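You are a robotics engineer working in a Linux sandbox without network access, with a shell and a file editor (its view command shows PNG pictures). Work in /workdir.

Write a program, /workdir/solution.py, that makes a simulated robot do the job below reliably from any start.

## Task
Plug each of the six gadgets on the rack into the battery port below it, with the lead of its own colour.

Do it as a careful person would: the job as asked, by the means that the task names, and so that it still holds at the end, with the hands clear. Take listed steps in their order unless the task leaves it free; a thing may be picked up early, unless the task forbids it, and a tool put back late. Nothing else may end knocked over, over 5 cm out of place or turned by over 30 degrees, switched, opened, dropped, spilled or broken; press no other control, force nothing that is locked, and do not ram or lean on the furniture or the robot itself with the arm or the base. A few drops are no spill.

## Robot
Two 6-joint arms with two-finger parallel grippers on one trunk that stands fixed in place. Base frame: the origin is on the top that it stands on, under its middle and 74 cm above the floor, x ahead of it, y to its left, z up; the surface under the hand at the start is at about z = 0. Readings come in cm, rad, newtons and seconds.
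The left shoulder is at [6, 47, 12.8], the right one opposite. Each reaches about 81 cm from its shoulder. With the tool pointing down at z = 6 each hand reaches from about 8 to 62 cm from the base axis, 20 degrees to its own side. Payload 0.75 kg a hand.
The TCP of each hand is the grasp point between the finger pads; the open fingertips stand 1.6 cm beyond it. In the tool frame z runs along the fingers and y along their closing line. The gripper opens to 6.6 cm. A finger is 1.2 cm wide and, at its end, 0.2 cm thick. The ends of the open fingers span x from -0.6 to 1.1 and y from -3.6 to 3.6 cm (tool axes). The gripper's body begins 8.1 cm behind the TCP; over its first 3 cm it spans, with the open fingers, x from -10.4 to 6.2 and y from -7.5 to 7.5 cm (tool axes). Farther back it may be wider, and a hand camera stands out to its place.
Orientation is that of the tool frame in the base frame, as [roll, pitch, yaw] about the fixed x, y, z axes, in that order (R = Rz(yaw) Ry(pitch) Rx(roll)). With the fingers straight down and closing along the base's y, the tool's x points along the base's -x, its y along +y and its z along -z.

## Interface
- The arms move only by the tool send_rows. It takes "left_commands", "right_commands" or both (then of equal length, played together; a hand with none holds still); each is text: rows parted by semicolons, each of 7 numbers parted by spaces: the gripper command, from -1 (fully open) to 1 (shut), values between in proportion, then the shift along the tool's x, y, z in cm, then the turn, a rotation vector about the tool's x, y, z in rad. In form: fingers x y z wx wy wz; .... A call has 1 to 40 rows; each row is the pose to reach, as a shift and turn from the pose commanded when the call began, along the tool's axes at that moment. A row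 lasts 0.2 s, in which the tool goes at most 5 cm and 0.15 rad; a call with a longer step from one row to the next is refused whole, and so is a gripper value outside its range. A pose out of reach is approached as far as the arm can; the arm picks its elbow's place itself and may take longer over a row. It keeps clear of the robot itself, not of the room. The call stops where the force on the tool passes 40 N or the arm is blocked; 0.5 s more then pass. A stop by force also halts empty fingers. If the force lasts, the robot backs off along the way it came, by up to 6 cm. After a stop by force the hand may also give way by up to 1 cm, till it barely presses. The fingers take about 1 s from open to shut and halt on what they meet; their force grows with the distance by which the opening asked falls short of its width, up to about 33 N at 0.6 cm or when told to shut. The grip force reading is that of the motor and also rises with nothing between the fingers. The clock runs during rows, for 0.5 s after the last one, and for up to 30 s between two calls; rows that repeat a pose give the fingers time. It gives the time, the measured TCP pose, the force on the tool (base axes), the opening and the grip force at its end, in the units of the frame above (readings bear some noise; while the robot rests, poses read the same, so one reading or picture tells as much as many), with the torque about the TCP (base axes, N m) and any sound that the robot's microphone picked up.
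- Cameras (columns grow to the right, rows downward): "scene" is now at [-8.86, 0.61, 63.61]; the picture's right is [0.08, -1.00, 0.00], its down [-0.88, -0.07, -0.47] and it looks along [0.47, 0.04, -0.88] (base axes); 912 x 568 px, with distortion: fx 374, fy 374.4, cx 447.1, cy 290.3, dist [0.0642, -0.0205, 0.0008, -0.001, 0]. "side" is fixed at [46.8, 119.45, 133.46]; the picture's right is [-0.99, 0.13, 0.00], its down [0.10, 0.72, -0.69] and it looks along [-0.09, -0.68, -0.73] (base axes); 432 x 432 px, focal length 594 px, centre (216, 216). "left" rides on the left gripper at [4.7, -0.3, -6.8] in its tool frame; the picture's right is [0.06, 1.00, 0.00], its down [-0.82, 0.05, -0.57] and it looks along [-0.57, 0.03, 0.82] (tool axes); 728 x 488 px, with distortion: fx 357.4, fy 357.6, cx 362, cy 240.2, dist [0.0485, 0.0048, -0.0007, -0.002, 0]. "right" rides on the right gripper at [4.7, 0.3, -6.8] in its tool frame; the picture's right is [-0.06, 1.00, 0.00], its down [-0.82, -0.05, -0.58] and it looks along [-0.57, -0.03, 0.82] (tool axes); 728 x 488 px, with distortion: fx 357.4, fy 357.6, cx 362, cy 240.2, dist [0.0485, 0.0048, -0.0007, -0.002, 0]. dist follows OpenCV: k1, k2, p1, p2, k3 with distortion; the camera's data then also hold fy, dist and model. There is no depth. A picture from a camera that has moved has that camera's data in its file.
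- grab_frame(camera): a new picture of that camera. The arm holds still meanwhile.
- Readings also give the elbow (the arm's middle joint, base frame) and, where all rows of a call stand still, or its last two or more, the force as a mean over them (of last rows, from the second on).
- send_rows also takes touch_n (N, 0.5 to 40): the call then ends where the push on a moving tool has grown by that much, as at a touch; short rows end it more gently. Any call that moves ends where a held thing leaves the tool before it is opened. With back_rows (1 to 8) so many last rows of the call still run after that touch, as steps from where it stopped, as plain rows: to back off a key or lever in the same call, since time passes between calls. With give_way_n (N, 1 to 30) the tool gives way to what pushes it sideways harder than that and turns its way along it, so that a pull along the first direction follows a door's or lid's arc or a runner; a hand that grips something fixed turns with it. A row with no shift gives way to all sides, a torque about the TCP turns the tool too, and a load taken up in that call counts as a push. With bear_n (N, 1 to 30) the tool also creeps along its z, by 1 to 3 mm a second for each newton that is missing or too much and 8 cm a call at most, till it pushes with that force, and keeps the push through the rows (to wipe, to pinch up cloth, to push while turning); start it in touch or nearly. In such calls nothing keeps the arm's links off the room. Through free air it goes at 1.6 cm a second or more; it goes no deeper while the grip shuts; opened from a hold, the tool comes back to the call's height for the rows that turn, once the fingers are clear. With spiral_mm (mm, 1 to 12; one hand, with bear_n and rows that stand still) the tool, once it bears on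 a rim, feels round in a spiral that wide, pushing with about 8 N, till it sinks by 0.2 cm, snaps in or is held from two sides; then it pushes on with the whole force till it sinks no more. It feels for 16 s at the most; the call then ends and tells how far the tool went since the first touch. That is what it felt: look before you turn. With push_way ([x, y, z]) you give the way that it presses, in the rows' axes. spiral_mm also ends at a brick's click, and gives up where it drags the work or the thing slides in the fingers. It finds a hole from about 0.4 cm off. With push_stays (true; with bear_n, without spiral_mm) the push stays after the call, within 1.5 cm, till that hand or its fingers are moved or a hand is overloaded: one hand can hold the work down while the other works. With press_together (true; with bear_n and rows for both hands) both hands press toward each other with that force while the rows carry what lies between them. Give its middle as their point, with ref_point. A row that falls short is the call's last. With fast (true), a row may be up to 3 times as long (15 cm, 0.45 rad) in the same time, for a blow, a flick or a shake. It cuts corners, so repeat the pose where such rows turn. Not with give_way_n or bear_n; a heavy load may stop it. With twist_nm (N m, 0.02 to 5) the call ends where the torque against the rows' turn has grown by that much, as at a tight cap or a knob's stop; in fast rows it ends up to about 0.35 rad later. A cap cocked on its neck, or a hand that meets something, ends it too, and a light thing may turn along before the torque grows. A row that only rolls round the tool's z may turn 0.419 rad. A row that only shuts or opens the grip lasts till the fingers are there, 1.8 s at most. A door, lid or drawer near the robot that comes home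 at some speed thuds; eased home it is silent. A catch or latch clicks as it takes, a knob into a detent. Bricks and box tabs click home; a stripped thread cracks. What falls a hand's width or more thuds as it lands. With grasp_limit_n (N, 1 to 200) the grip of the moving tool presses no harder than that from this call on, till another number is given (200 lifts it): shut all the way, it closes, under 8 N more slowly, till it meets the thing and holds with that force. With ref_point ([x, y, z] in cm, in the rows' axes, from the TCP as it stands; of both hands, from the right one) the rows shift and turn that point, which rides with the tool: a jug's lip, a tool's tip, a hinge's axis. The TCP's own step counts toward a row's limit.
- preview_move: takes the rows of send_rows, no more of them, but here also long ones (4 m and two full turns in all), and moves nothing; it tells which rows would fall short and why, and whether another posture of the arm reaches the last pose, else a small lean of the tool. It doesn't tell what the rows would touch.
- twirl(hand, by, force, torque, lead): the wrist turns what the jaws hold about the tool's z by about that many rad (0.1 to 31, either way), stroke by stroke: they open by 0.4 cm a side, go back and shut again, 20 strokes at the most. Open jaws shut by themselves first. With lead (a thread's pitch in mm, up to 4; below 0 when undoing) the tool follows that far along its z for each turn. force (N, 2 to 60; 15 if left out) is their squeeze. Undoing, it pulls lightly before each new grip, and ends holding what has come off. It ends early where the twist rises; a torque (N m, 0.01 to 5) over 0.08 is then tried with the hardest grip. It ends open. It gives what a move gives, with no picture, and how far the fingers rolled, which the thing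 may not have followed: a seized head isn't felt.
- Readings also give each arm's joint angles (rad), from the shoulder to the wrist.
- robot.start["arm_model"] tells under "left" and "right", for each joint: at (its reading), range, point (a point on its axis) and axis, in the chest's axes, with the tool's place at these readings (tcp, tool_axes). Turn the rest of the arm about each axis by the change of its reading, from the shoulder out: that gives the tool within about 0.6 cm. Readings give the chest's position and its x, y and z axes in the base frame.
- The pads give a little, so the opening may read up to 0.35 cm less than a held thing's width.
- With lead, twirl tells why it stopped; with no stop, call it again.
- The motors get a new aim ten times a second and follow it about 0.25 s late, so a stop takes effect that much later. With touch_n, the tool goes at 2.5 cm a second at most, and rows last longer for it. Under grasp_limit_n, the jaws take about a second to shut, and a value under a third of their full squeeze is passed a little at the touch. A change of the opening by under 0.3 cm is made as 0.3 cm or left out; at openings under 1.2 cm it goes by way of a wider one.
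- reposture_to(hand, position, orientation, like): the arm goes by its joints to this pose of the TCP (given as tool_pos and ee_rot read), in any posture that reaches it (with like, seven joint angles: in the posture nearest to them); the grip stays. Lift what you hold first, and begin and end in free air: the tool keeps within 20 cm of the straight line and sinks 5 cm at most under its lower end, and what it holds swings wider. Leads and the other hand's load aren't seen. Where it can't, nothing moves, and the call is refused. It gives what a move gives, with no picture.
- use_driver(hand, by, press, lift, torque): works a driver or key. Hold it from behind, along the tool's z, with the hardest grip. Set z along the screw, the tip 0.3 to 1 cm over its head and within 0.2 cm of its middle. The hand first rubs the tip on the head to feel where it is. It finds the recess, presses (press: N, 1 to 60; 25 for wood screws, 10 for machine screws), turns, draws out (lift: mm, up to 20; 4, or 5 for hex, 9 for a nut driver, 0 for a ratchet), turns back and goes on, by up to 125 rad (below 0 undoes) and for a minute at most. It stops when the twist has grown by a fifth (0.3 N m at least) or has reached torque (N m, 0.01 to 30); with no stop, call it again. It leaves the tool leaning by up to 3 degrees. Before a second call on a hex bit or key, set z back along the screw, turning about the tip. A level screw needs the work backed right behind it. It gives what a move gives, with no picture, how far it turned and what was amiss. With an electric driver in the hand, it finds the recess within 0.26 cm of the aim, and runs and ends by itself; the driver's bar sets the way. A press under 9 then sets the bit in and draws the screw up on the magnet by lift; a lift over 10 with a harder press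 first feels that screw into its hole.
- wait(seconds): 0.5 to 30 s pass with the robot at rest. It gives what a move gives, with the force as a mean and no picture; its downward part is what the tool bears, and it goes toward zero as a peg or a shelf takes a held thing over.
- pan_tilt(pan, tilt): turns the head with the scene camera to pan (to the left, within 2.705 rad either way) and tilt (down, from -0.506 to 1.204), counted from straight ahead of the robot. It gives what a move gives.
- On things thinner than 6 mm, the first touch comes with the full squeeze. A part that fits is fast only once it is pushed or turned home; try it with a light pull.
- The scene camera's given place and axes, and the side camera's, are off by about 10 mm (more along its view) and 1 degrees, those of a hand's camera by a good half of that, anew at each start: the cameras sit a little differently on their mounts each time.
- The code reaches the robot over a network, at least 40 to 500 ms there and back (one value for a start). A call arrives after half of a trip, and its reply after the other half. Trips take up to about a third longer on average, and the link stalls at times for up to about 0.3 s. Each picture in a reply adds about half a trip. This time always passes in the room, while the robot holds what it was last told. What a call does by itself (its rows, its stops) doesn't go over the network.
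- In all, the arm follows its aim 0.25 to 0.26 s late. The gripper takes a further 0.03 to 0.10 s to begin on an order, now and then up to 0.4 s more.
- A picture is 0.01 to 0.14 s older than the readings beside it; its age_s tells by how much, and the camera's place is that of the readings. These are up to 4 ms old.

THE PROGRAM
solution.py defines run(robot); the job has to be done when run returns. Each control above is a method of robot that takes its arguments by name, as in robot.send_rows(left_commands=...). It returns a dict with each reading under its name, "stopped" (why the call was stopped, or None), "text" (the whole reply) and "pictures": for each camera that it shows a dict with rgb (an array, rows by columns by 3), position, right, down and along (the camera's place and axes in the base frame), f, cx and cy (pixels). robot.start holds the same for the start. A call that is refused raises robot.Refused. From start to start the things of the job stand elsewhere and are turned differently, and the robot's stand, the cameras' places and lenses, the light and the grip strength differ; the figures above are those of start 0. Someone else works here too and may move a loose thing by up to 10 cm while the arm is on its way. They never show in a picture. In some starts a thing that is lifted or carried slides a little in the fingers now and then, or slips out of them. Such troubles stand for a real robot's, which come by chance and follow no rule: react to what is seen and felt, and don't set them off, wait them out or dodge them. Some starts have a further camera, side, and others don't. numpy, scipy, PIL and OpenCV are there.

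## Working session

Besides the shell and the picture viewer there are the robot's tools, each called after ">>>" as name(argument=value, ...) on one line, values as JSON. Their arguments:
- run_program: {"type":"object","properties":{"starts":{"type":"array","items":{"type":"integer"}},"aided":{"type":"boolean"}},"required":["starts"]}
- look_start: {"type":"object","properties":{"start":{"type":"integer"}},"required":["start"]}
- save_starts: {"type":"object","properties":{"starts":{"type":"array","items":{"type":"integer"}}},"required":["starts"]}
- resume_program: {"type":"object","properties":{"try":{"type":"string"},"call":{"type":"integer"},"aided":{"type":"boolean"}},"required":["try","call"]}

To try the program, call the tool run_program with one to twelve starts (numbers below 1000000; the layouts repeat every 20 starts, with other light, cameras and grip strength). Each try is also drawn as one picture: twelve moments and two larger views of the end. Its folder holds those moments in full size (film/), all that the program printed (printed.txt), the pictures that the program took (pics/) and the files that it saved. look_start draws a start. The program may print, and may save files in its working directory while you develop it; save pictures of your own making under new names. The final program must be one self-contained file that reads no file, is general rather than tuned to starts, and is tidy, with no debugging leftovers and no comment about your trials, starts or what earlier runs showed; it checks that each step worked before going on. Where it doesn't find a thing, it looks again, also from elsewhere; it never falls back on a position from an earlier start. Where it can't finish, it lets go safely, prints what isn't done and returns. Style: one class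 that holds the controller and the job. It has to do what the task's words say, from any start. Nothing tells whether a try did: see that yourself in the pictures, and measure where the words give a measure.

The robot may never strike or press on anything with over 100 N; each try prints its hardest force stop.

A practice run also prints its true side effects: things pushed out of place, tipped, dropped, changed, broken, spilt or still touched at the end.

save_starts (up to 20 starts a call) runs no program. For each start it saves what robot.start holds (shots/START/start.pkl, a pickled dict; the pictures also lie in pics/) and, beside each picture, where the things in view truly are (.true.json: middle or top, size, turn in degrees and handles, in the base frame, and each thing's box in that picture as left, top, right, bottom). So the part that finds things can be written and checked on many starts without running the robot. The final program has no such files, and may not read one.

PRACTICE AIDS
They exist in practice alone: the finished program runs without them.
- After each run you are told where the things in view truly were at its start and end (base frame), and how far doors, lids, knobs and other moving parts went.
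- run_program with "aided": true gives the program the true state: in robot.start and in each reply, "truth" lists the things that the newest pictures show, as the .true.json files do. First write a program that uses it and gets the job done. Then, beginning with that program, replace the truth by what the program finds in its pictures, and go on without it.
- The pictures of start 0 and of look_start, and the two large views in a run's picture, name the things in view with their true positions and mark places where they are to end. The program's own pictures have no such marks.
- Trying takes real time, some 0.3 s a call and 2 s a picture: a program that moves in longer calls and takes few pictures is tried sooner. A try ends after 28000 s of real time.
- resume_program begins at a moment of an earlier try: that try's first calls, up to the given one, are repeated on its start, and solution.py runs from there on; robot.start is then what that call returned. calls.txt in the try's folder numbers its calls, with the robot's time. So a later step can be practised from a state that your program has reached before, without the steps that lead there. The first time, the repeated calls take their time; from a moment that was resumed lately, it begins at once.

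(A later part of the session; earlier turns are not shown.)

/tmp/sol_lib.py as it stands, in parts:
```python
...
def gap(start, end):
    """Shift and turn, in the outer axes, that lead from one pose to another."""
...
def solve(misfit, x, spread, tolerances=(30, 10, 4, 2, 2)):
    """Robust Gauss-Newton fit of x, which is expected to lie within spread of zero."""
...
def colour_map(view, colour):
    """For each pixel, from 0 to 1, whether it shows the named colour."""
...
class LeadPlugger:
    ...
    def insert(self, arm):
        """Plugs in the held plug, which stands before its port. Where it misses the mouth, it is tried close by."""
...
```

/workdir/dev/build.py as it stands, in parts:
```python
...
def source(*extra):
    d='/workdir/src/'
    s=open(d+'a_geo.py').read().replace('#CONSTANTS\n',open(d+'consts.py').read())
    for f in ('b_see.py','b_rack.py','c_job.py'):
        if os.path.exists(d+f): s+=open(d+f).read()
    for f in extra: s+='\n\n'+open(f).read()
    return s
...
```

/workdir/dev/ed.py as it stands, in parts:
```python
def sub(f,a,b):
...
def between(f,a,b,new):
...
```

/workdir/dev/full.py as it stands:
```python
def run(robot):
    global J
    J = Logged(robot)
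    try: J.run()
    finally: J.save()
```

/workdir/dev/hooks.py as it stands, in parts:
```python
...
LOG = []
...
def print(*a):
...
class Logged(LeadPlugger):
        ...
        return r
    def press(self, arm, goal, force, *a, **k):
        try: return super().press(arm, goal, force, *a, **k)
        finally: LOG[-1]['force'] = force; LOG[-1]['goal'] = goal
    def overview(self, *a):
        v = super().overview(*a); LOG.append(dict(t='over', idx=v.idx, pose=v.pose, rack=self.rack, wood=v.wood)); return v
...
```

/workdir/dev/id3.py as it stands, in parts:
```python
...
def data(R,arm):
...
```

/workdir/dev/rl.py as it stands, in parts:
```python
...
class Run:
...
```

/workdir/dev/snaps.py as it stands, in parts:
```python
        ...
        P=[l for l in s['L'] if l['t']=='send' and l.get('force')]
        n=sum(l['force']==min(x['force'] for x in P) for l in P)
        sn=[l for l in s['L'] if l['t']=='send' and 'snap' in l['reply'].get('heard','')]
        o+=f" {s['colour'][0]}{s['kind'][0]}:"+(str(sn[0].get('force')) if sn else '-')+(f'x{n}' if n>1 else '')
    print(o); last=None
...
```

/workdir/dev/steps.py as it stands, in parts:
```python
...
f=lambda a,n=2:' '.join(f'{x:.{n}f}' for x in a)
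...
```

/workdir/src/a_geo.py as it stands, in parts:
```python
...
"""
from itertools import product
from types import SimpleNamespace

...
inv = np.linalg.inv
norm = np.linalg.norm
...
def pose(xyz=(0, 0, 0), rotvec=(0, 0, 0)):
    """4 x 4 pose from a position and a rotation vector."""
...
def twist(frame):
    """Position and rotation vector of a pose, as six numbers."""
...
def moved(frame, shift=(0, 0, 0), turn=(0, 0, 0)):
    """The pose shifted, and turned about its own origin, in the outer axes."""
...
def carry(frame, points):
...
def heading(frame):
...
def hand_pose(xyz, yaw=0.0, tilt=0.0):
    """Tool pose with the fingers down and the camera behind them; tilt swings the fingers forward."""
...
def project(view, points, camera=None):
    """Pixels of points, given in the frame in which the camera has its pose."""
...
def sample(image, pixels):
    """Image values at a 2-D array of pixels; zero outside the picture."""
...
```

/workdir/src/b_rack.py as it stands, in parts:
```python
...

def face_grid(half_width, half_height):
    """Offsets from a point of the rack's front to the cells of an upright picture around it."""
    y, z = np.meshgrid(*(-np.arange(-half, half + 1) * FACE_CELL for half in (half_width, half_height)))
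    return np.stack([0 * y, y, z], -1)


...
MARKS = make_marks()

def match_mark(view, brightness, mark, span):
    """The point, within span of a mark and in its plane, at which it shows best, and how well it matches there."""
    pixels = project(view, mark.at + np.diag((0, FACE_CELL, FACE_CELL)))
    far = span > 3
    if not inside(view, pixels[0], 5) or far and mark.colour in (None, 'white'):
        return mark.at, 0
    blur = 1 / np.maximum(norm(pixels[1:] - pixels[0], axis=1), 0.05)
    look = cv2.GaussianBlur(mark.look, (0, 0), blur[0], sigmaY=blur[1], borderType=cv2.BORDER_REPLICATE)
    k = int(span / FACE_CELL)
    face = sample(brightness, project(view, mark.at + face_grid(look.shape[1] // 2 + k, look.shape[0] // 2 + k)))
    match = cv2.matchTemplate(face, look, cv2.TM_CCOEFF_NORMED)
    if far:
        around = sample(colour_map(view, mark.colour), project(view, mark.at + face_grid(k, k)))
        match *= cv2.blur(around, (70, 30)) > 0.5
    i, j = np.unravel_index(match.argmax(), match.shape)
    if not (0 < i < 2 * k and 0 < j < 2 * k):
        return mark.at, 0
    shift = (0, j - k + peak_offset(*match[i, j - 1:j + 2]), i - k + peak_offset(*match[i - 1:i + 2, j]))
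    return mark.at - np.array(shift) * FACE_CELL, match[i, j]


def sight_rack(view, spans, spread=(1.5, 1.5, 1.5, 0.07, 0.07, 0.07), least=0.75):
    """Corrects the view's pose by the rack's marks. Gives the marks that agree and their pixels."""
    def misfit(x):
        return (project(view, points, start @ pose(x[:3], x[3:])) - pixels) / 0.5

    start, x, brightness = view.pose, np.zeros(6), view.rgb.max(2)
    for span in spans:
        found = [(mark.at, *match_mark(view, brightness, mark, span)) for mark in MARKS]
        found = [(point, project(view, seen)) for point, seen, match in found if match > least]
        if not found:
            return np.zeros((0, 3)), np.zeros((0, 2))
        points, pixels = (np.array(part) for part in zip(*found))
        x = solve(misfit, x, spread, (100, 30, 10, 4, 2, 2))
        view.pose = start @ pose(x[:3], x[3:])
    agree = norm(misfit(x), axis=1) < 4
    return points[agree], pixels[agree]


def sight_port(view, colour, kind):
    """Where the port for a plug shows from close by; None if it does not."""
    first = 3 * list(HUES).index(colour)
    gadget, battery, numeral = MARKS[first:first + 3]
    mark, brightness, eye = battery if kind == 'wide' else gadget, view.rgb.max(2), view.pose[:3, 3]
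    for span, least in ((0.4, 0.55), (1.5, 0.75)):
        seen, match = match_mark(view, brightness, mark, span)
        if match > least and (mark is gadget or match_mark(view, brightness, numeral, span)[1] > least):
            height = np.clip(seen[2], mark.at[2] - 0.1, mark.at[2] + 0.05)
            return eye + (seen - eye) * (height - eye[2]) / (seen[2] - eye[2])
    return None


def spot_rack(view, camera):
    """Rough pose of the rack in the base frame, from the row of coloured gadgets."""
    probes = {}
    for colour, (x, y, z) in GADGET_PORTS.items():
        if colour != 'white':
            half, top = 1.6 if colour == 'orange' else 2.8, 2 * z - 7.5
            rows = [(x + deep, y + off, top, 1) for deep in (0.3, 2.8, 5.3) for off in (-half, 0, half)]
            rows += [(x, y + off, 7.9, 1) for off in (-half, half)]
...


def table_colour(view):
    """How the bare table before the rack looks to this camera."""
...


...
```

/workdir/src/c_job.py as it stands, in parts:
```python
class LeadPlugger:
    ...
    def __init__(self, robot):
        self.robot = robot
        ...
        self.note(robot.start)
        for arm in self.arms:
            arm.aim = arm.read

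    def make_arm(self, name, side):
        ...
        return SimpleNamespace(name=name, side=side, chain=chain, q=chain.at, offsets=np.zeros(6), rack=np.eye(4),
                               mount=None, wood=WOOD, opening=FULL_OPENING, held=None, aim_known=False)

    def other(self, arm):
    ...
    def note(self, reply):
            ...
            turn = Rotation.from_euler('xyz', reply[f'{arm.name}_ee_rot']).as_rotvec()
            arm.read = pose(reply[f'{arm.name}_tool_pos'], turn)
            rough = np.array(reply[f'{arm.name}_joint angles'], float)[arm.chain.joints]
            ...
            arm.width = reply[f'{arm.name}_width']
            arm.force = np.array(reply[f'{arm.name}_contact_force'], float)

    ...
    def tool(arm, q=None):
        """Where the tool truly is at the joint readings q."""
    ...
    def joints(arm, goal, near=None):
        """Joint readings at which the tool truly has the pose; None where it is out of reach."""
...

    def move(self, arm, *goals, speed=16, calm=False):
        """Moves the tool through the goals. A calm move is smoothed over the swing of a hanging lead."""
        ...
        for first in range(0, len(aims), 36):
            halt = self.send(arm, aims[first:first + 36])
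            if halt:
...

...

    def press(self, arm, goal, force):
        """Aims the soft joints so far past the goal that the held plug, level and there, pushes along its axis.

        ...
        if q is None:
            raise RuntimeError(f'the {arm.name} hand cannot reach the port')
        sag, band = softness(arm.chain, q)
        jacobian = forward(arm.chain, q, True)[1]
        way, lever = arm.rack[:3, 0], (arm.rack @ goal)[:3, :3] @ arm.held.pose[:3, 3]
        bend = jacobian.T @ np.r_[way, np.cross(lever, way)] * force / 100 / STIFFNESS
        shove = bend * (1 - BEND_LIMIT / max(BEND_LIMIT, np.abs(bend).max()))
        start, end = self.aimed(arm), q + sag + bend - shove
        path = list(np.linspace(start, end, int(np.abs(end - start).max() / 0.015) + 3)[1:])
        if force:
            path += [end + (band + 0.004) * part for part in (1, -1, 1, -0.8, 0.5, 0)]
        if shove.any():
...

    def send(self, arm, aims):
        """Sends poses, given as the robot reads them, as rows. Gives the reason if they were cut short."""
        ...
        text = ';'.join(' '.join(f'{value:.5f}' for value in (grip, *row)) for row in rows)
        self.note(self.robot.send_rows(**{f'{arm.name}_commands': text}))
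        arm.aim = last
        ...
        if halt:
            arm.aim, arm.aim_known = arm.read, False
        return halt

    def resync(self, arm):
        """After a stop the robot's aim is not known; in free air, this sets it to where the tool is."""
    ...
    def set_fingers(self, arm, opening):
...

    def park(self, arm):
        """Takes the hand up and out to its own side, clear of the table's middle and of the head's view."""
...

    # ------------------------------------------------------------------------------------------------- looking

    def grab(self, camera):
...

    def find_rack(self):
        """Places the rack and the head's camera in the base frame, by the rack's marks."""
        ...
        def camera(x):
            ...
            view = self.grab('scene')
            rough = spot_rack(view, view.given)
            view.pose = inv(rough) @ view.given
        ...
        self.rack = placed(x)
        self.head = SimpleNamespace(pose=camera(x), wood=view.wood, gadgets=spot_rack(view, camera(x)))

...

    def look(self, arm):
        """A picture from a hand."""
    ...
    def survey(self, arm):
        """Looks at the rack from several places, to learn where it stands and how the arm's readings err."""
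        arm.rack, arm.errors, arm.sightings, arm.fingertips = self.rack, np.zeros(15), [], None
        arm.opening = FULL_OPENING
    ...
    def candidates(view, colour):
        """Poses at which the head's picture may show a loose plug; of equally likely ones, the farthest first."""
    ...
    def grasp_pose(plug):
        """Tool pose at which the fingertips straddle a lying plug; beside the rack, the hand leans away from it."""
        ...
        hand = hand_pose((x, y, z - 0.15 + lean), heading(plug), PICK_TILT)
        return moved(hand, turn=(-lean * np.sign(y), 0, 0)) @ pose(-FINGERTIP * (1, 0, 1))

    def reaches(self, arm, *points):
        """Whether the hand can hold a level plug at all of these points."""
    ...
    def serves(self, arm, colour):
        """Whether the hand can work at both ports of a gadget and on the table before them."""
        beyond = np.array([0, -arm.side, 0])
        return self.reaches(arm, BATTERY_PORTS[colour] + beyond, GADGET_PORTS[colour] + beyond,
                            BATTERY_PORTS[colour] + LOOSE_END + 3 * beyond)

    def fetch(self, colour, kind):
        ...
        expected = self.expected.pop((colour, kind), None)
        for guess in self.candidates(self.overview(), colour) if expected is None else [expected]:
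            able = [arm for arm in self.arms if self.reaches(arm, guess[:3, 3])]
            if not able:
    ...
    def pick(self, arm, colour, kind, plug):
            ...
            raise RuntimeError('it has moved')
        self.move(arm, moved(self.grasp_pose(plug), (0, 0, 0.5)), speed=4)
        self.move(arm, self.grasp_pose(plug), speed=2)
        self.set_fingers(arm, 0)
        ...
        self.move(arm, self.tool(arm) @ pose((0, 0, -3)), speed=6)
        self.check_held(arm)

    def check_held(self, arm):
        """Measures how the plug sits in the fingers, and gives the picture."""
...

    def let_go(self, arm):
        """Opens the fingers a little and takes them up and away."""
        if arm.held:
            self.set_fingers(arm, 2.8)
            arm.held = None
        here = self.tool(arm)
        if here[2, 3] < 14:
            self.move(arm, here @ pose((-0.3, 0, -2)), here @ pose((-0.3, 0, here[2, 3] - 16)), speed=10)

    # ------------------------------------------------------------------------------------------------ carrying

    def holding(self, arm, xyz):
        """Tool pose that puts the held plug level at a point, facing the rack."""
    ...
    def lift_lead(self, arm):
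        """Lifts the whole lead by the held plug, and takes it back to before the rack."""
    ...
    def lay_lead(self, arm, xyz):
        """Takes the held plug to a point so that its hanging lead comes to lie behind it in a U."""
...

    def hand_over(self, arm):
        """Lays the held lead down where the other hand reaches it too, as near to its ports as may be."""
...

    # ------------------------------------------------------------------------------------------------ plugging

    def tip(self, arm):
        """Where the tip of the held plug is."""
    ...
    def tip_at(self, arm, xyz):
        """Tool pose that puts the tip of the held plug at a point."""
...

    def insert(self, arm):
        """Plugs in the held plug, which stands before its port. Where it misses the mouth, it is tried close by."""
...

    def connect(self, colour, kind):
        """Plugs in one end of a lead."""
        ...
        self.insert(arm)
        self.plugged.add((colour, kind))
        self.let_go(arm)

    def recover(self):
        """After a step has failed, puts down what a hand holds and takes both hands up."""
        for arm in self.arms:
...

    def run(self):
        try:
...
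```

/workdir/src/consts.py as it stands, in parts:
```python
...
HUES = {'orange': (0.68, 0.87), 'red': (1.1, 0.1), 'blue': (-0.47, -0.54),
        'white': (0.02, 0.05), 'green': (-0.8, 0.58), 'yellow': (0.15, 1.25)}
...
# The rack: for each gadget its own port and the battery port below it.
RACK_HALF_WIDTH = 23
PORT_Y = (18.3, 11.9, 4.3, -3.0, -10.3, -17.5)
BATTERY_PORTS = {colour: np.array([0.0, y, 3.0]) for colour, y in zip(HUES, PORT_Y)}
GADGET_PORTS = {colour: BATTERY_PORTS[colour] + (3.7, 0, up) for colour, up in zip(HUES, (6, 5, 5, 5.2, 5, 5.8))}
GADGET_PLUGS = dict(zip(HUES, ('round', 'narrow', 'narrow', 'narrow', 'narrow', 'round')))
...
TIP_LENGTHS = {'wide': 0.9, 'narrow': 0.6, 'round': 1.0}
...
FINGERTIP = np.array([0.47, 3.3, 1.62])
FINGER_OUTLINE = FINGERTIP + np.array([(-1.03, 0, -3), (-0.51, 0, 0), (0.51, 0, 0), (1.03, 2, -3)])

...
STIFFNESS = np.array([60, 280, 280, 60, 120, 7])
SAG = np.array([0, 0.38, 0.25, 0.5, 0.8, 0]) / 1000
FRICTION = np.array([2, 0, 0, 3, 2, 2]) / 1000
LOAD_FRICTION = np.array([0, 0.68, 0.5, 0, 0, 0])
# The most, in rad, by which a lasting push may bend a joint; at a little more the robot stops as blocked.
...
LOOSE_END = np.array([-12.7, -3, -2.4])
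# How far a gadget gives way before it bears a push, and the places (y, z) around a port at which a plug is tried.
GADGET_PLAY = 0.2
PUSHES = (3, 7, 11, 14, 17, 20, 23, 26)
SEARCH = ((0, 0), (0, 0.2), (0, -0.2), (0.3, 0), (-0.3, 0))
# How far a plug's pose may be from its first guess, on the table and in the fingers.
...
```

```bash
cd /workdir && python3 - <<'E'
import sys; sys.path.insert(0,'/workdir/dev')
from steps import *
for n,arm in (('013_start39','right'),('013_start35','left')):
    R=Run(n); print(n); k=0; odd=set()
    for l in R.L:
        if l['t']=='send':
            odd|={(k_[:90],v[:90] if isinstance(v,str) else '') for k_,v in l['reply'].items() if not k_.startswith(('left_','right_','chest','head','time','text','stop','heard','left joints','right joints'))}
        if l['t']=='send' and l['arm']==arm and 'goal' in l and 'force' not in l and l['by']!='insert' and k<22:
            k+=1; print(l['reply']['time_s'],l['by'],f(l['tool'][:3,3],0),'|',f(gap(l['goal'],l['tool'])[:3]),'|',f(gap(l['goal'],l['tool'])[3:]*1000,0),l['known'])
    print(odd)
E
```

```text
013_start39
5.9 park 30 -48 24 | -0.06 0.08 0.38 | 11 -16 2 False
34.4 survey -12 -9 13 | -0.23 -0.29 -0.01 | -5 -2 -4 True
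36.6 survey -8 -21 8 | 0.06 0.31 0.40 | 6 -8 0 True
39.2 survey -5 -13 13 | -0.13 -0.19 -0.24 | -6 2 4 True
41.0 survey -5 -4 6 | -0.09 -0.28 -0.01 | -8 5 -1 True
43.1 survey -4 7 11 | -0.12 -0.08 0.07 | 2 -1 -5 True
44.7 survey -4 4 5 | -0.14 0.02 -0.34 | -2 3 7 True
46.9 survey -9 -9 11 | 0.09 0.21 0.07 | 4 -4 -6 True
49.0 survey -4 -16 5 | -0.07 0.26 0.13 | 2 -4 0 True
52.6 park -6 -41 24 | -0.08 0.12 0.08 | 1 -0 -2 True
57.5 hover 14 -36 13 | -0.28 0.03 0.28 | 1 -5 -2 True
59.7 pick 14 -35 5 | 0.02 -0.05 0.17 | 2 -9 -2 True
61.3 pick 15 -35 3 | -0.15 -0.05 -0.25 | 0 5 7 True
62.2 pick 15 -35 3 | 0.05 -0.14 0.00 | -2 5 -6 True
64.8 pick 14 -35 6 | 0.01 0.14 -0.01 | 0 2 5 True
72.0 lift_lead -5 -35 44 | 0.08 -0.12 0.29 | 1 -10 -2 True
78.2 lay_lead -6 10 44 | 0.16 0.02 0.11 | 675 -331 -1 True
86.0 lay_lead -6 12 2 | -0.21 0.08 -0.15 | 1 -1 -3 True
89.4 let_go -9 12 15 | -0.05 -0.25 -0.40 | -7 0 -3 True
93.3 park -6 -41 24 | -0.26 0.04 -0.20 | -3 3 1 True
153.7 hover 14 -29 12 | -0.37 -0.00 -0.27 | -2 2 -4 True
156.0 pick 14 -30 5 | -0.22 -0.17 -0.28 | -4 -2 -1 True
set()
013_start35
2.8 park 30 48 24 | 0.07 0.19 0.34 | -18 -17 -2 False
12.4 survey -12 24 13 | 0.04 0.14 -0.18 | 4 2 1 True
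14.6 survey -8 21 8 | 0.04 -0.05 0.06 | -7 -6 -3 True
17.2 survey -5 13 13 | 0.04 0.28 -0.24 | 7 -2 1 True
18.9 survey -5 12 6 | 0.08 0.06 0.09 | 1 3 1 True
21.0 survey -4 8 11 | -0.08 -0.14 0.29 | -8 -5 -2 True
22.7 survey -4 11 5 | -0.03 0.15 0.05 | 0 1 -4 True
25.0 survey -9 9 11 | -0.08 -0.28 -0.06 | -6 -3 3 True
27.4 survey -4 16 5 | -0.00 -0.05 0.19 | -6 -4 -3 True
32.0 park -6 58 24 | -0.03 -0.10 -0.25 | 1 -3 -4 True
142.7 hover 7 38 13 | 0.14 -0.05 0.13 | -1 -2 1 True
145.0 pick 7 37 5 | 0.20 0.01 0.26 | -4 -8 -4 True
146.5 pick 7 37 3 | 0.15 -0.08 -0.13 | -3 -2 2 True
147.7 pick 7 37 3 | 0.04 0.09 0.04 | 0 -3 6 True
150.3 pick 7 37 5 | -0.08 0.10 -0.25 | 1 2 -2 True
156.7 lift_lead -5 37 44 | 0.04 0.02 0.10 | -5 -3 1 True
162.6 lay_lead -6 -1 43 | -0.00 -0.30 -0.18 | -925 -397 -2 True
170.4 lay_lead -6 2 2 | 0.02 0.15 -0.07 | 0 1 1 True
174.7 let_go -9 2 16 | 0.24 -0.08 0.04 | -44 -21 1 True
178.5 park -6 58 24 | -0.09 -0.29 0.04 | 0 -0 -3 True
355.4 hover 6 44 13 | 0.00 -0.03 0.13 | -5 -4 1 True
357.6 pick 6 43 5 | 0.12 -0.02 0.12 | -2 -6 -3 True
set()
```

```bash
cd /workdir && python3 - <<'E'
import sys; sys.path.insert(0,'/workdir/dev')
from id3 import *
# does a stop reset the idle arm?
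R=Run('013_start39'); prev=None
for l in R.L:
    if l['t']=='send':
        if l['reply']['stopped'] and l['reply']['time_s']<700:
            o='right' if l['arm']=='left' else 'left'; print(l['reply']['time_s'],o,np.subtract(l['reply'][o+'_tool_pos'],prev[o+'_tool_pos'])*10,prev[o+'_contact_force'],l['reply'][o+'_contact_force'])
        prev=l['reply']
ALL=[]
for d in sorted(glob.glob('/workdir/runs/009*')+glob.glob('/workdir/runs/013*')):
    R=Run(d); k=next((i for i,l in enumerate(R.L) if l['t']=='send' and l['reply']['stopped']),len(R.L)); R.L=R.L[:k]
    for arm in R.cal: ALL+=data(R,arm)
for small in (0,1):
  for j in range(6):
    E=[x for x in ALL if x['small']==small and abs(x['dq'][j])>(.002 if small else .006)]
    y=np.array([x['lag'][j] for x in E])*1000; s=np.sign([x['dq'][j] for x in E]); J=np.array([x['J'][j] for x in E]); dq=np.clip([x['dq'][j] for x in E],-.03,.03)*1000
    A=np.c_[np.ones(len(y)),J,s,s*np.abs(J),dq]; w=np.ones(len(y))
    for _ in range(8): c=np.linalg.solve((A.T*w)@A+np.eye(5)*1,(A.T*w)@y); r=y-A@c; w=1/(1+(r/4)**2)
    print(small,j,len(y),f(c),'J %.0f+-%.0f'%(J.mean(),J.std()),'res %.1f'%(np.median(np.abs(r))*1.48))
print(np.array([x['q'] for x in ALL if x['small']][:6])*1000/1.534)
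E
```

```text
141.0 right [ 0.   0.  -0.1] [-4.1, 0.9, -3.3] [0.5, -0.6, 0.0]
656.8 right [0.1 0.  0.1] [1.6, -0.5, -4.3] [-0.9, -1.0, -1.0]
0 0 644 -0.05 0.00 2.82 0.00 -0.02 J 0+-0 res 2.5
0 1 696 4.52 0.48 -1.31 0.26 0.09 J -40+-9 res 3.4
0 2 682 -3.36 0.14 3.46 0.06 0.07 J -29+-3 res 5.0
0 3 525 -0.08 0.42 2.21 -0.11 0.04 J -3+-3 res 2.7
0 4 702 0.71 0.52 2.32 -0.24 0.06 J -2+-4 res 4.3
0 5 657 -0.05 0.11 2.66 -0.00 0.00 J -0+-0 res 4.3
1 0 223 -0.02 0.00 3.01 0.00 0.01 J 0+-0 res 2.0
1 1 259 2.55 0.46 2.52 0.25 0.02 J -42+-7 res 3.1
1 2 239 -0.81 0.24 1.48 0.17 0.06 J -28+-2 res 4.7
1 3 188 1.36 0.63 2.51 0.06 -0.01 J -3+-1 res 3.2
1 4 219 1.03 0.47 4.04 -0.31 0.00 J -2+-1 res 4.0
1 5 257 -0.95 -0.06 1.63 -0.02 0.02 J -0+-0 res 4.4
[[ 712.7  294.9 1087.5  -85.9  591.   624.7]
 [ 664.4  210.4 1184.  -179.2  567.7  785.5]
 [ 660.3  213.8 1178.1 -181.7  567.2  784.5]
 [ 657.1  214.7 1177.  -180.2  568.4  780.4]
 [ 209.2  186.7 1252.9  -23.6  491.7  269.8]
 [ 107.3  157.8 1297.8   -1.2  467.7  153. ]]
```

```bash
cd /workdir && cat > /tmp/e.py <<'E'
import sys; sys.path.insert(0,'/workdir/dev')
from ed import *
sub('consts.py',"[0, 0.38, 0.25, 0.5, 0.8, 0]","[0, 0.4, 0.27, 0.5, 0.45, 0]")
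sub('consts.py',"[2, 0, 0, 3, 2, 2]","[3, 1.5, 1.5, 2.5, 3, 2]")
sub('consts.py',"[0, 0.68, 0.5, 0, 0, 0]","[0, 0.62, 0.62, 0, 0, 0]")
sub('consts.py',"(3, 7, 11, 14, 17, 20, 23, 26)","(3, 8, 12, 15, 18, 21, 24, 27)")
sub('consts.py',"RACK_HALF_WIDTH = 23\n","RACK_HALF_WIDTH = 23\nLEDGE_HEIGHT = 5.6\n")
sub('consts.py',"FINGER_OUTLINE =","PINCH = FINGERTIP * (1, 0, 1)\nFINGER_OUTLINE =")
# colour-aware marks
sub('b_rack.py',"def match_mark(view, brightness, mark, span):","def match_mark(view, mark, span):")
sub('b_rack.py',"""    face = sample(brightness, project(view, mark.at + face_grid(look.shape[1] // 2 + k, look.shape[0] // 2 + k)))
    match = cv2.matchTemplate(face, look, cv2.TM_CCOEFF_NORMED)
""","""    face = sample(view.rgb, project(view, mark.at + face_grid(look.shape[1] // 2 + k, look.shape[0] // 2 + k)))
    match = cv2.matchTemplate(face @ contrast_weights(mark.colour or 'white'), look, cv2.TM_CCOEFF_NORMED)
""")
sub('b_rack.py',"def match_mark(",'''def contrast_weights(colour):
    """Weights of red, green and blue that set a colour off from what is darker or greyer."""
    red_green, green_blue = HUES[colour]
    rgb = np.exp(np.float32([red_green + green_blue, green_blue, 0]))
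    return rgb / rgb.mean() - np.float32(0.85)


def match_mark(''')
sub('b_rack.py',"start, x, brightness = view.pose, np.zeros(6), view.rgb.max(2)","start, x = view.pose, np.zeros(6)")
sub('b_rack.py',"*match_mark(view, brightness, mark, span))","*match_mark(view, mark, span))")
between('b_rack.py',"def sight_port(","def spot_rack(",'''def sight_port(view, port):
    """Where a port shows from close by; where the picture is not plain, its place on the rack."""
    eye = view.pose[:3, 3]
    seen, match = match_mark(view, min(MARKS, key=lambda mark: norm(mark.at - port)), 0.6)
    if match < 0.7:
        return port
    height = np.clip(seen[2], port[2] - 0.1, port[2] + 0.05)
    return eye + (seen - eye) * (height - eye[2]) / (seen[2] - eye[2])


def search_table(score, start, stages):
    """The pose on the table, near the start (x, y, yaw), with the best score.

    The score is told how to place points at all poses of a stage, which is a count and a size of steps.
    """
    def place(points):
        x, y, z = np.transpose(points)
        cos, sin = np.cos(tries[:, 2:]), np.sin(tries[:, 2:])
        return np.stack([tries[:, :1] + cos * x - sin * y, tries[:, 1:2] + sin * x + cos * y, z + 0 * cos], -1)

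    for counts, steps in stages:
        tries = start + np.array(list(product(*(range(-n, n + 1) for n in counts)))) * steps
        start = tries[np.argmax(score(place))]
    return pose((*start[:2], 0), (0, 0, start[2]))


''')
between('b_rack.py',"def spot_rack(","def table_colour(",'''def spot_rack(view):
    """Rough pose of the rack in the base frame, from the row of coloured gadgets."""
    def score(place):
        return sum(sample(share, project(view, place(rows[:, :3]), view.given)) @ rows[:, 3] for rows, share in probes)

    probes = []
    for colour, (x, y, z) in GADGET_PORTS.items():
        if colour != 'white':
            half, top = 1.6 if colour == 'orange' else 2.8, 2 * z - 7.5
            rows = [(x + deep, y + off, top, 1) for deep in (0.3, 2.8, 5.3) for off in (-half, 0, half)]
            rows += [(x, y + off, 7.9, 1) for off in (-half, half)]
            rows += [(x, y + off, 6.7, -0.5) for off in (-half, 0, half)]
            rows += [(x + 1.3, y + off, top, -0.5) for off in (-half - 1.3, half + 1.3)]
            probes.append((np.array(rows), cv2.GaussianBlur(colour_map(view, colour), (0, 0), 1.5)))
    return search_table(score, (33, 0, 0), (((12, 16, 6), (1.5, 1.5, 0.06)), ((5, 5, 4), (0.3, 0.3, 0.015))))


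def rack_shift(first, later):
    """How the rack has moved between two pictures from the same place, in its frame at the first."""
    def score(place):
        return np.sum(1 / (1 + np.sum((sample(now, project(first, place(points))) - looks) ** 2, -1) / 0.08), 1)

    section = (0, 1.8), (0, 5), (1.5, LEDGE_HEIGHT), (3.7, 8), (5.5, 8.8), (10, 8.8), (15, 8.8)
    points = np.array([(x, y, z) for x, z in section for y in np.arange(-21, 21, 0.7)])
    shift = np.eye(4)
    for counts, step in (((9, 9, 6), 1.2), ((4, 4, 4), 0.4), ((4, 4, 4), 0.1)):
        then, now = (np.log(cv2.GaussianBlur(view.rgb, (0, 0), 1 + 2 * step) + 30) for view in (first, later))
        looks = sample(then, project(first, points[None]))
        shift = search_table(score, twist(shift)[[0, 1, 5]], [(counts, (step, step, step / 20))])
    return shift


''')
between('c_job.py',"        self.head = SimpleNamespace(","    def look(",'''        view.pose = inv(self.rack) @ camera(x)
        self.head = SimpleNamespace(view=view, shift=np.eye(4))

    def overview(self):
        """A picture from the head. If the rack has moved, its frame goes along."""
        view, first = self.grab('scene'), self.head.view
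        step = inv(self.head.shift) @ rack_shift(first, view)
        if norm(step[:2, 3]) + abs(heading(step)) * RACK_HALF_WIDTH > 0.45:
            self.head.shift, self.rack = self.head.shift @ step, self.rack @ step
            for arm in self.arms:
                arm.rack = arm.rack @ step
        view.pose, view.wood = inv(self.head.shift) @ first.pose, first.wood
        return view

''')
sub('c_job.py',"spot_rack(view, view.given)","spot_rack(view)")
between('c_job.py',"    def park(","    # ------------------------------------------------------------------------------------------------- looking",'''    def park(self, *arms):
        """Takes hands up and out to their own sides, clear of the table's middle and of the head's view."""
        for arm in arms:
            here = self.tool(arm)
            goal = inv(arm.rack) @ hand_pose((30, 48 * arm.side, 24))
            if norm(gap(here, goal)[:3]) > 4:
                self.move(arm, moved(here, (0, 0, max(0, 18 - here[2, 3]))), goal, speed=20)
            self.resync(arm)

''')
sub('c_job.py',"""        for guess in self.candidates(self.overview(), colour) if expected is None else [expected]:
""","""        if expected is None:
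            self.park(*self.arms)
        view = self.overview()
        for guess in self.candidates(view, colour) if expected is None else [expected]:
""")
sub('c_job.py',"""            for arm in self.arms:
                self.park(arm)
            self.find_rack()""","""            self.park(*self.arms)
            self.find_rack()""")
sub('c_job.py',"""            for arm in self.arms:
                self.park(arm)
        except""","""            self.park(*self.arms)
        except""")
sub('c_job.py',"""            arm.aim, arm.aim_known = arm.read, False
""","""            for each in self.arms if self.reply['stopped'] else [arm]:
                each.aim, each.aim_known = each.read, False
""")
sub('c_job.py',"speed=16, calm=False):","speed=16, calm=False, **options):")
sub('c_job.py',"self.send(arm, aims[first:first + 36])","self.send(arm, aims[first:first + 36], **options)")
sub('c_job.py',"def send(self, arm, aims):","def send(self, arm, aims, **options):")
sub('c_job.py',"_commands': text}))","_commands': text}, **options))")
sub('c_job.py','''"""Aims the soft joints so far past the goal that the held plug, level and there, pushes along its axis.''','''"""Aims the soft joints so far past the goal that the fingertips, held back there, push with the force.''')
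sub('c_job.py',"def press(self, arm, goal, force):","def press(self, arm, goal, force=(0, 0, 0)):")
sub('c_job.py',"cannot reach the port","cannot reach the rack")
between('c_job.py',"        way, lever = arm.rack[:3, 0]","        shove = bend",'''        force, lever = arm.rack[:3, :3] @ force, (arm.rack @ goal)[:3, :3] @ PINCH
        bend = jacobian.T @ np.r_[force, np.cross(lever, force)] / 100 / STIFFNESS
''')
sub('c_job.py',"        if force:\n","        if force.any():\n")
sub('c_job.py',"pose(-FINGERTIP * (1, 0, 1))","pose(-PINCH)")
sub('c_job.py',"""(0, 0, 0.5)), speed=4)
        self.move(arm, self.grasp_pose(plug), speed=2)""","""(0, 0, 0.5)), speed=2.5, touch_n=22)
        self.move(arm, self.grasp_pose(plug), speed=2, touch_n=22)""")
sub('c_job.py',"""        beyond = np.array([0, -arm.side, 0])
        return self.reaches(arm, BATTERY_PORTS[colour] + beyond, GADGET_PORTS[colour] + beyond,
                            BATTERY_PORTS[colour] + LOOSE_END + 3 * beyond)""","""        port, beyond = BATTERY_PORTS[colour], np.array([0, -arm.side, 0])
        return port @ beyond < 6 and self.reaches(arm, port + beyond, GADGET_PORTS[colour] + beyond,
                                                  port + LOOSE_END + 3 * beyond)""")
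sub('c_job.py',"at both ports of a gadget and on the table before them.","at a gadget's ports and before them, and leaves room for the other on the rack.")
between('c_job.py',"    def hand_over(","    # ------------------------------------------------------------------------------------------------ plugging",'''    def meeting_place(self, colour):
        """The place before the rack, nearest to a gadget's ports, at which both hands reach a plug."""
        spots = [np.array([-6, y, 0.9]) for y in np.arange(-25, 25)
                 if all(self.reaches(arm, (-6, y - 2 * arm.side, 1)) for arm in self.arms)]
        if not spots:
            raise RuntimeError('no place before the rack is in reach of both hands')
        return min(spots, key=lambda spot: abs(spot[1] - BATTERY_PORTS[colour][1]))

    def hand_over(self, arm):
        """Lays the held lead down for the other hand."""
        spot = self.meeting_place(arm.held.colour)
        self.lift_lead(arm)
        self.lay_lead(arm, spot)
        self.expected[arm.held.colour, 'wide'] = pose(spot)
        self.let_go(arm)

''')
between('c_job.py',"    def insert(","    def connect(",'''    def hold_rack(self, arm, port):
        """Bears down on the battery, between two leads and clear of the hand at the port, against that hand's push."""
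        if not arm.bracing:
            gaps = np.convolve(PORT_Y, (0.5, 0.5), 'valid') - arm.side
            spot = np.array([1.8, min(gaps, key=lambda y: abs(y - port[1] - 17 * arm.side)), LEDGE_HEIGHT])
            x, y, _ = spot - carry(inv(arm.rack), arm.chain.points[1])
            poses = [hand_pose(spot + (0, 0, tilt / 2), np.arctan2(y, x), tilt) @ pose(-PINCH)
                     for tilt in (0.3, 0.45, 0.6, 0.75, 0.9)]
            goal = next((one for one in poses if self.joints(arm, moved(one, (0, 0, 4))) is not None), poses[-1])
            self.resync(arm)
            arm.opening, arm.bracing = 0.3, True
            self.move(arm, goal @ pose((0, 0, -14)), moved(goal, (0, 0, 1.5)))
            self.move(arm, goal, speed=2.5)
        self.press(arm, self.tool(arm), HOLD_DOWN)

    def insert(self, arm):
        """Plugs in the held plug, which stands before its port. Where it misses the mouth, it is tried close by."""
        self.overview()
        port = sight_port(self.check_held(arm), port_of(arm.held.colour, arm.held.kind))
        for aside in SEARCH:
            self.set_on(arm, port + (0, *aside))
            if self.push_home(arm, port + (0, *aside)):
                return
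            self.move(arm, self.tip_at(arm, port + (-2.6, *aside)), speed=3)
            self.resync(arm)
            self.check_held(arm)
        raise RuntimeError('it does not go in')

    def set_on(self, arm, port):
        """Sets the tip of the held plug on the port, anew if the soft arm arrives off its middle."""
        trim = np.zeros(2)
        self.move(arm, self.tip_at(arm, port - (1.1, 0, 0)), speed=3)
        for tolerance in (0.09, 0.11, 0.13, 0.16):
            for depth in (-0.6, -0.25, 0.05):
                self.move(arm, self.tip_at(arm, port + (depth, *trim)), speed=3)
                off = (self.tip(arm) - port)[1:]
                trim -= off * 0.35
            if np.abs(off).max() < tolerance:
                break

    def push_home(self, arm, port):
        """Pushes the held plug harder and harder while it is in the port's mouth; tells whether it snapped in."""
        length, helper = TIP_LENGTHS[arm.held.kind], self.other(arm)
        off = self.tip(arm) - port
        for force in PUSHES:
            if force > np.interp(abs(port[1]), *UNHELD_PUSH) and not (helper.bracing and helper.aim_known):
                self.hold_rack(helper, port)
            self.press(arm, self.tip_at(arm, port + (max(off[0], 0) + 0.25, *off[1:] / 2)), (force, 0, 0))
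            off = self.tip(arm) - port
            snapped = 'snap' in self.reply.get('heard', '')
            missed = force >= 15 and off[0] < 0.2 + length / 6
            if snapped or missed or off[0] > length + 0.6:
                break
        self.press(arm, self.tool(arm))
        snapped = snapped or 'snap' in self.reply.get('heard', '')
        if not snapped and off[0] > length + 0.6:
            self.move(arm, moved(self.tool(arm), (-4.5, 0, 0)), speed=3)
            raise RuntimeError('its port gives way')
        return snapped

''')
between('c_job.py',"    def let_go(","    # ------------------------------------------------------------------------------------------------ carrying",'''    def let_go(self, arm):
        """Frees the fingers from what they hold or bear on, and takes them up and away."""
        if arm.held:
            self.set_fingers(arm, 2.8)
        if arm.bracing:
            self.press(arm, self.tool(arm))
        arm.held, arm.bracing, here = None, False, self.tool(arm)
        if here[2, 3] < 14:
            self.move(arm, here @ pose((-0.3, 0, -2)), here @ pose((-0.3, 0, here[2, 3] - 16)), speed=10)

''')
sub('c_job.py',"held=None, aim_known=False)","held=None, bracing=False,\n                               aim_known=False)")
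sub('c_job.py',"""        self.plugged.add((colour, kind))
        self.let_go(arm)
""","""        self.plugged.add((colour, kind))
        self.let_go(self.other(arm))
        self.park(self.other(arm))
        self.let_go(arm)
""")
between('c_job.py',"    def recover(","    def run(",'''    def put_down(self, arm):
        """Lays the held plug on the table before the rack, unless it is down already or sticks in a port."""
        x, y, z = self.tip(arm)
        port = port_of(arm.held.colour, arm.held.kind)
        if arm.held.kind != 'wide':
            if z > 2.2 and x < port[0]:
                spot = BATTERY_PORTS[arm.held.colour] + LOOSE_END + (0, 0, 0.3)
                self.move(arm, self.tip_at(arm, (min(x, -6), y, z)), self.holding(arm, spot), speed=8)
        elif z > 12:
            self.lay_lead(arm, np.array([-6, np.clip(y, -18, 18), 0.9]))
        elif z > 2.2 and x < 0 and abs(y) < RACK_HALF_WIDTH:
            self.move(arm, self.holding(arm, (-6, y, z)), self.holding(arm, (-6, y, 0.9)), speed=6)

    def recover(self):
        """After a step has failed, puts down what a hand holds and takes both hands up."""
        for arm in sorted(self.arms, key=lambda arm: not arm.bracing):
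            if arm.held and arm.width > 0.8:
                with suppress(*self.troubles):
                    self.put_down(arm)
            for _ in range(2):
                with suppress(*self.troubles):
                    self.let_go(arm)

    def plan(self):
        """The ends in their order.

        A plugged lead sags to the right, so the work goes from right to left. A lead that has to change hands to the
        right of its own ports does so first, while the table is free there.
        """
        view, left = self.overview(), self.arms[0]
        early = [(colour, 'wide') for colour in HUES if self.meeting_place(colour)[1] < BATTERY_PORTS[colour][1] - 2
                 and not self.reaches(left, *(guess[:3, 3] for guess in self.candidates(view, colour)[:1]))]
        return early + [(colour, kind) for colour in reversed(HUES) for kind in ('wide', GADGET_PLUGS[colour])]

''')
sub('a_geo.py',"from itertools import product\n","from contextlib import suppress\nfrom itertools import product\n")
sub('b_rack.py',"def face_grid(",'''def port_of(colour, kind):
    return (BATTERY_PORTS if kind == 'wide' else GADGET_PORTS)[colour]


def face_grid(''')
between('consts.py',"# How far a gadget gives way","SEARCH =",'''# The pushes on a plug, in newtons; for distances from the rack's middle, the push that it takes without being held;
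# and the force with which the other hand holds it.
PUSHES = (3, 8, 12, 15, 18, 21, 24, 27)
UNHELD_PUSH = (5, 12, 17), (19, 15.5, 9)
HOLD_DOWN = (-9, 0, -24)
# The places (y, z) around a port at which a plug is tried.
''')
h='/workdir/dev/hooks.py'
sub(h,"""    def press(self, arm, goal, force, *a, **k):
        try: return super().press(arm, goal, force, *a, **k)
        finally: LOG[-1]['force'] = force; LOG[-1]['goal'] = goal
""","""    def press(self, arm, goal, force=(0, 0, 0)):
        try: return super().press(arm, goal, force)
        finally: LOG[-1]['force'] = force[0]; LOG[-1]['goal'] = goal
    def set_on(self, arm, port):
        LOG.append(dict(t='port', port=port)); return super().set_on(arm, port)
""")
sub('/workdir/dev/snaps.py',"min(x['force'] for x in P)","3")
sub('/workdir/dev/snaps.py',"+(f'x{n}' if n>1 else '')","+(f'x{n}' if n>1 else '')+'H'*any(l['force']<0 for l in P)")
E
python3 /tmp/e.py; python3 dev/build.py dev/hooks.py dev/full.py; python3 - <<'E'
import sys; sys.path.insert(0,'/workdir/dev')
from steps import *
for d in ('013_start21','013_start26','013_start31','013_start39'):
    R=Run(d); O=[l for l in R.L if l['t']=='over']; V=[R.view(l['idx'],O[0]['pose'],O[0]['wood']) for l in O]; t=time.time()
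    print(R.name,[f(twist(rack_shift(V[0],v))[[0,1,5]]*(1,1,57.3),1) for v in V[1::2]+V[-1:]],round(time.time()-t))
    o=[]
    for s in steps(R):
        F=[l for l in s['L'] if l['t']=='fit' and l['by']=='check_held']
        if s['kind']!='wide' and len(F)>1:
            v=R.view(*F[1]['views'][0]); m=MARKS[list(HUES).index(s['colour'])*3]; p,q=match_mark(v,m,.6); o.append(s['colour'][0]+' '+f([q,*(p-m.at)[1:]]))
    print(o[:9])
    print([(len(x[2]),len(sight_rack(R.view(x[0]),(2,1,.4))[0])) for x in R.cal['left']['sightings']], len(sight_rack(V[0],(1.5,.6,.3),(1,1,1.5,.02,.02,.02),.7)[0]))
E
```

```text
013_21 ['0.0 0.0 0.0', '0.0 0.0 0.0', '0.0 0.0 0.0', '0.1 0.0 0.0', '0.1 0.0 0.0'] 2
['y 0.92 -0.02 -0.08', 'g 0.80 -0.03 -0.01', 'w 0.86 0.02 -0.01', 'b 0.93 0.02 -0.05', 'b 0.93 0.03 -0.04', 'b 0.93 0.04 -0.07', 'r 0.85 0.04 -0.05', 'o 0.91 0.01 -0.06']
[(8, 8), (10, 10), (7, 7), (5, 5), (9, 9), (11, 11), (4, 4)] 14
013_26 ['0.0 0.0 0.0', '2.4 -2.0 6.6', '2.4 -1.9 6.3', '2.6 -2.1 6.9', '2.7 -2.0 6.6', '3.5 -1.2 4.3', '3.5 -1.2 4.3'] 3
['g 0.91 -0.12 -0.27', 'w 0.87 -0.05 -0.15', 'w 0.66 -0.17 0.09', 'b 0.93 -0.31 0.01', 'r 0.94 -0.28 -0.01']
[(11, 11), (6, 6), (8, 8), (4, 5), (5, 6), (5, 6), (9, 9), (5, 5)] 15
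013_31 ['0.0 0.0 0.0', '0.0 0.0 0.0', '0.1 0.0 0.0', '0.1 0.0 0.0', '0.1 0.0 0.0', '0.1 0.0 0.0'] 2
['y 0.86 -0.04 -0.09', 'g 0.83 0.01 0.07', 'w 0.88 0.07 0.38', 'r 0.90 0.32 -0.41', 'o 0.92 0.28 -0.14']
[(6, 6), (8, 8), (7, 7), (5, 5), (10, 10), (4, 4), (10, 10), (5, 5)] 15
013_39 ['0.0 0.0 0.0', '0.0 0.0 0.0', '0.0 0.0 0.0', '0.0 0.0 0.0', '0.0 0.0 0.0', '0.1 0.0 0.0', '-0.8 2.7 0.6', '-0.8 2.7 0.6'] 3
['y 0.85 -0.03 -0.06', 'g 0.83 -0.06 -0.06', 'g 0.84 -0.05 -0.02', 'g 0.84 -0.03 -0.02', 'w 0.84 -0.01 -0.04', 'b 0.91 -0.02 -0.03', 'b 0.91 -0.05 -0.02', 'b 0.92 -0.04 -0.04', 'r 0.86 -0.02 -0.09']
[(7, 7), (7, 7), (8, 8), (4, 4), (10, 11), (10, 10), (4, 4)] 15
```

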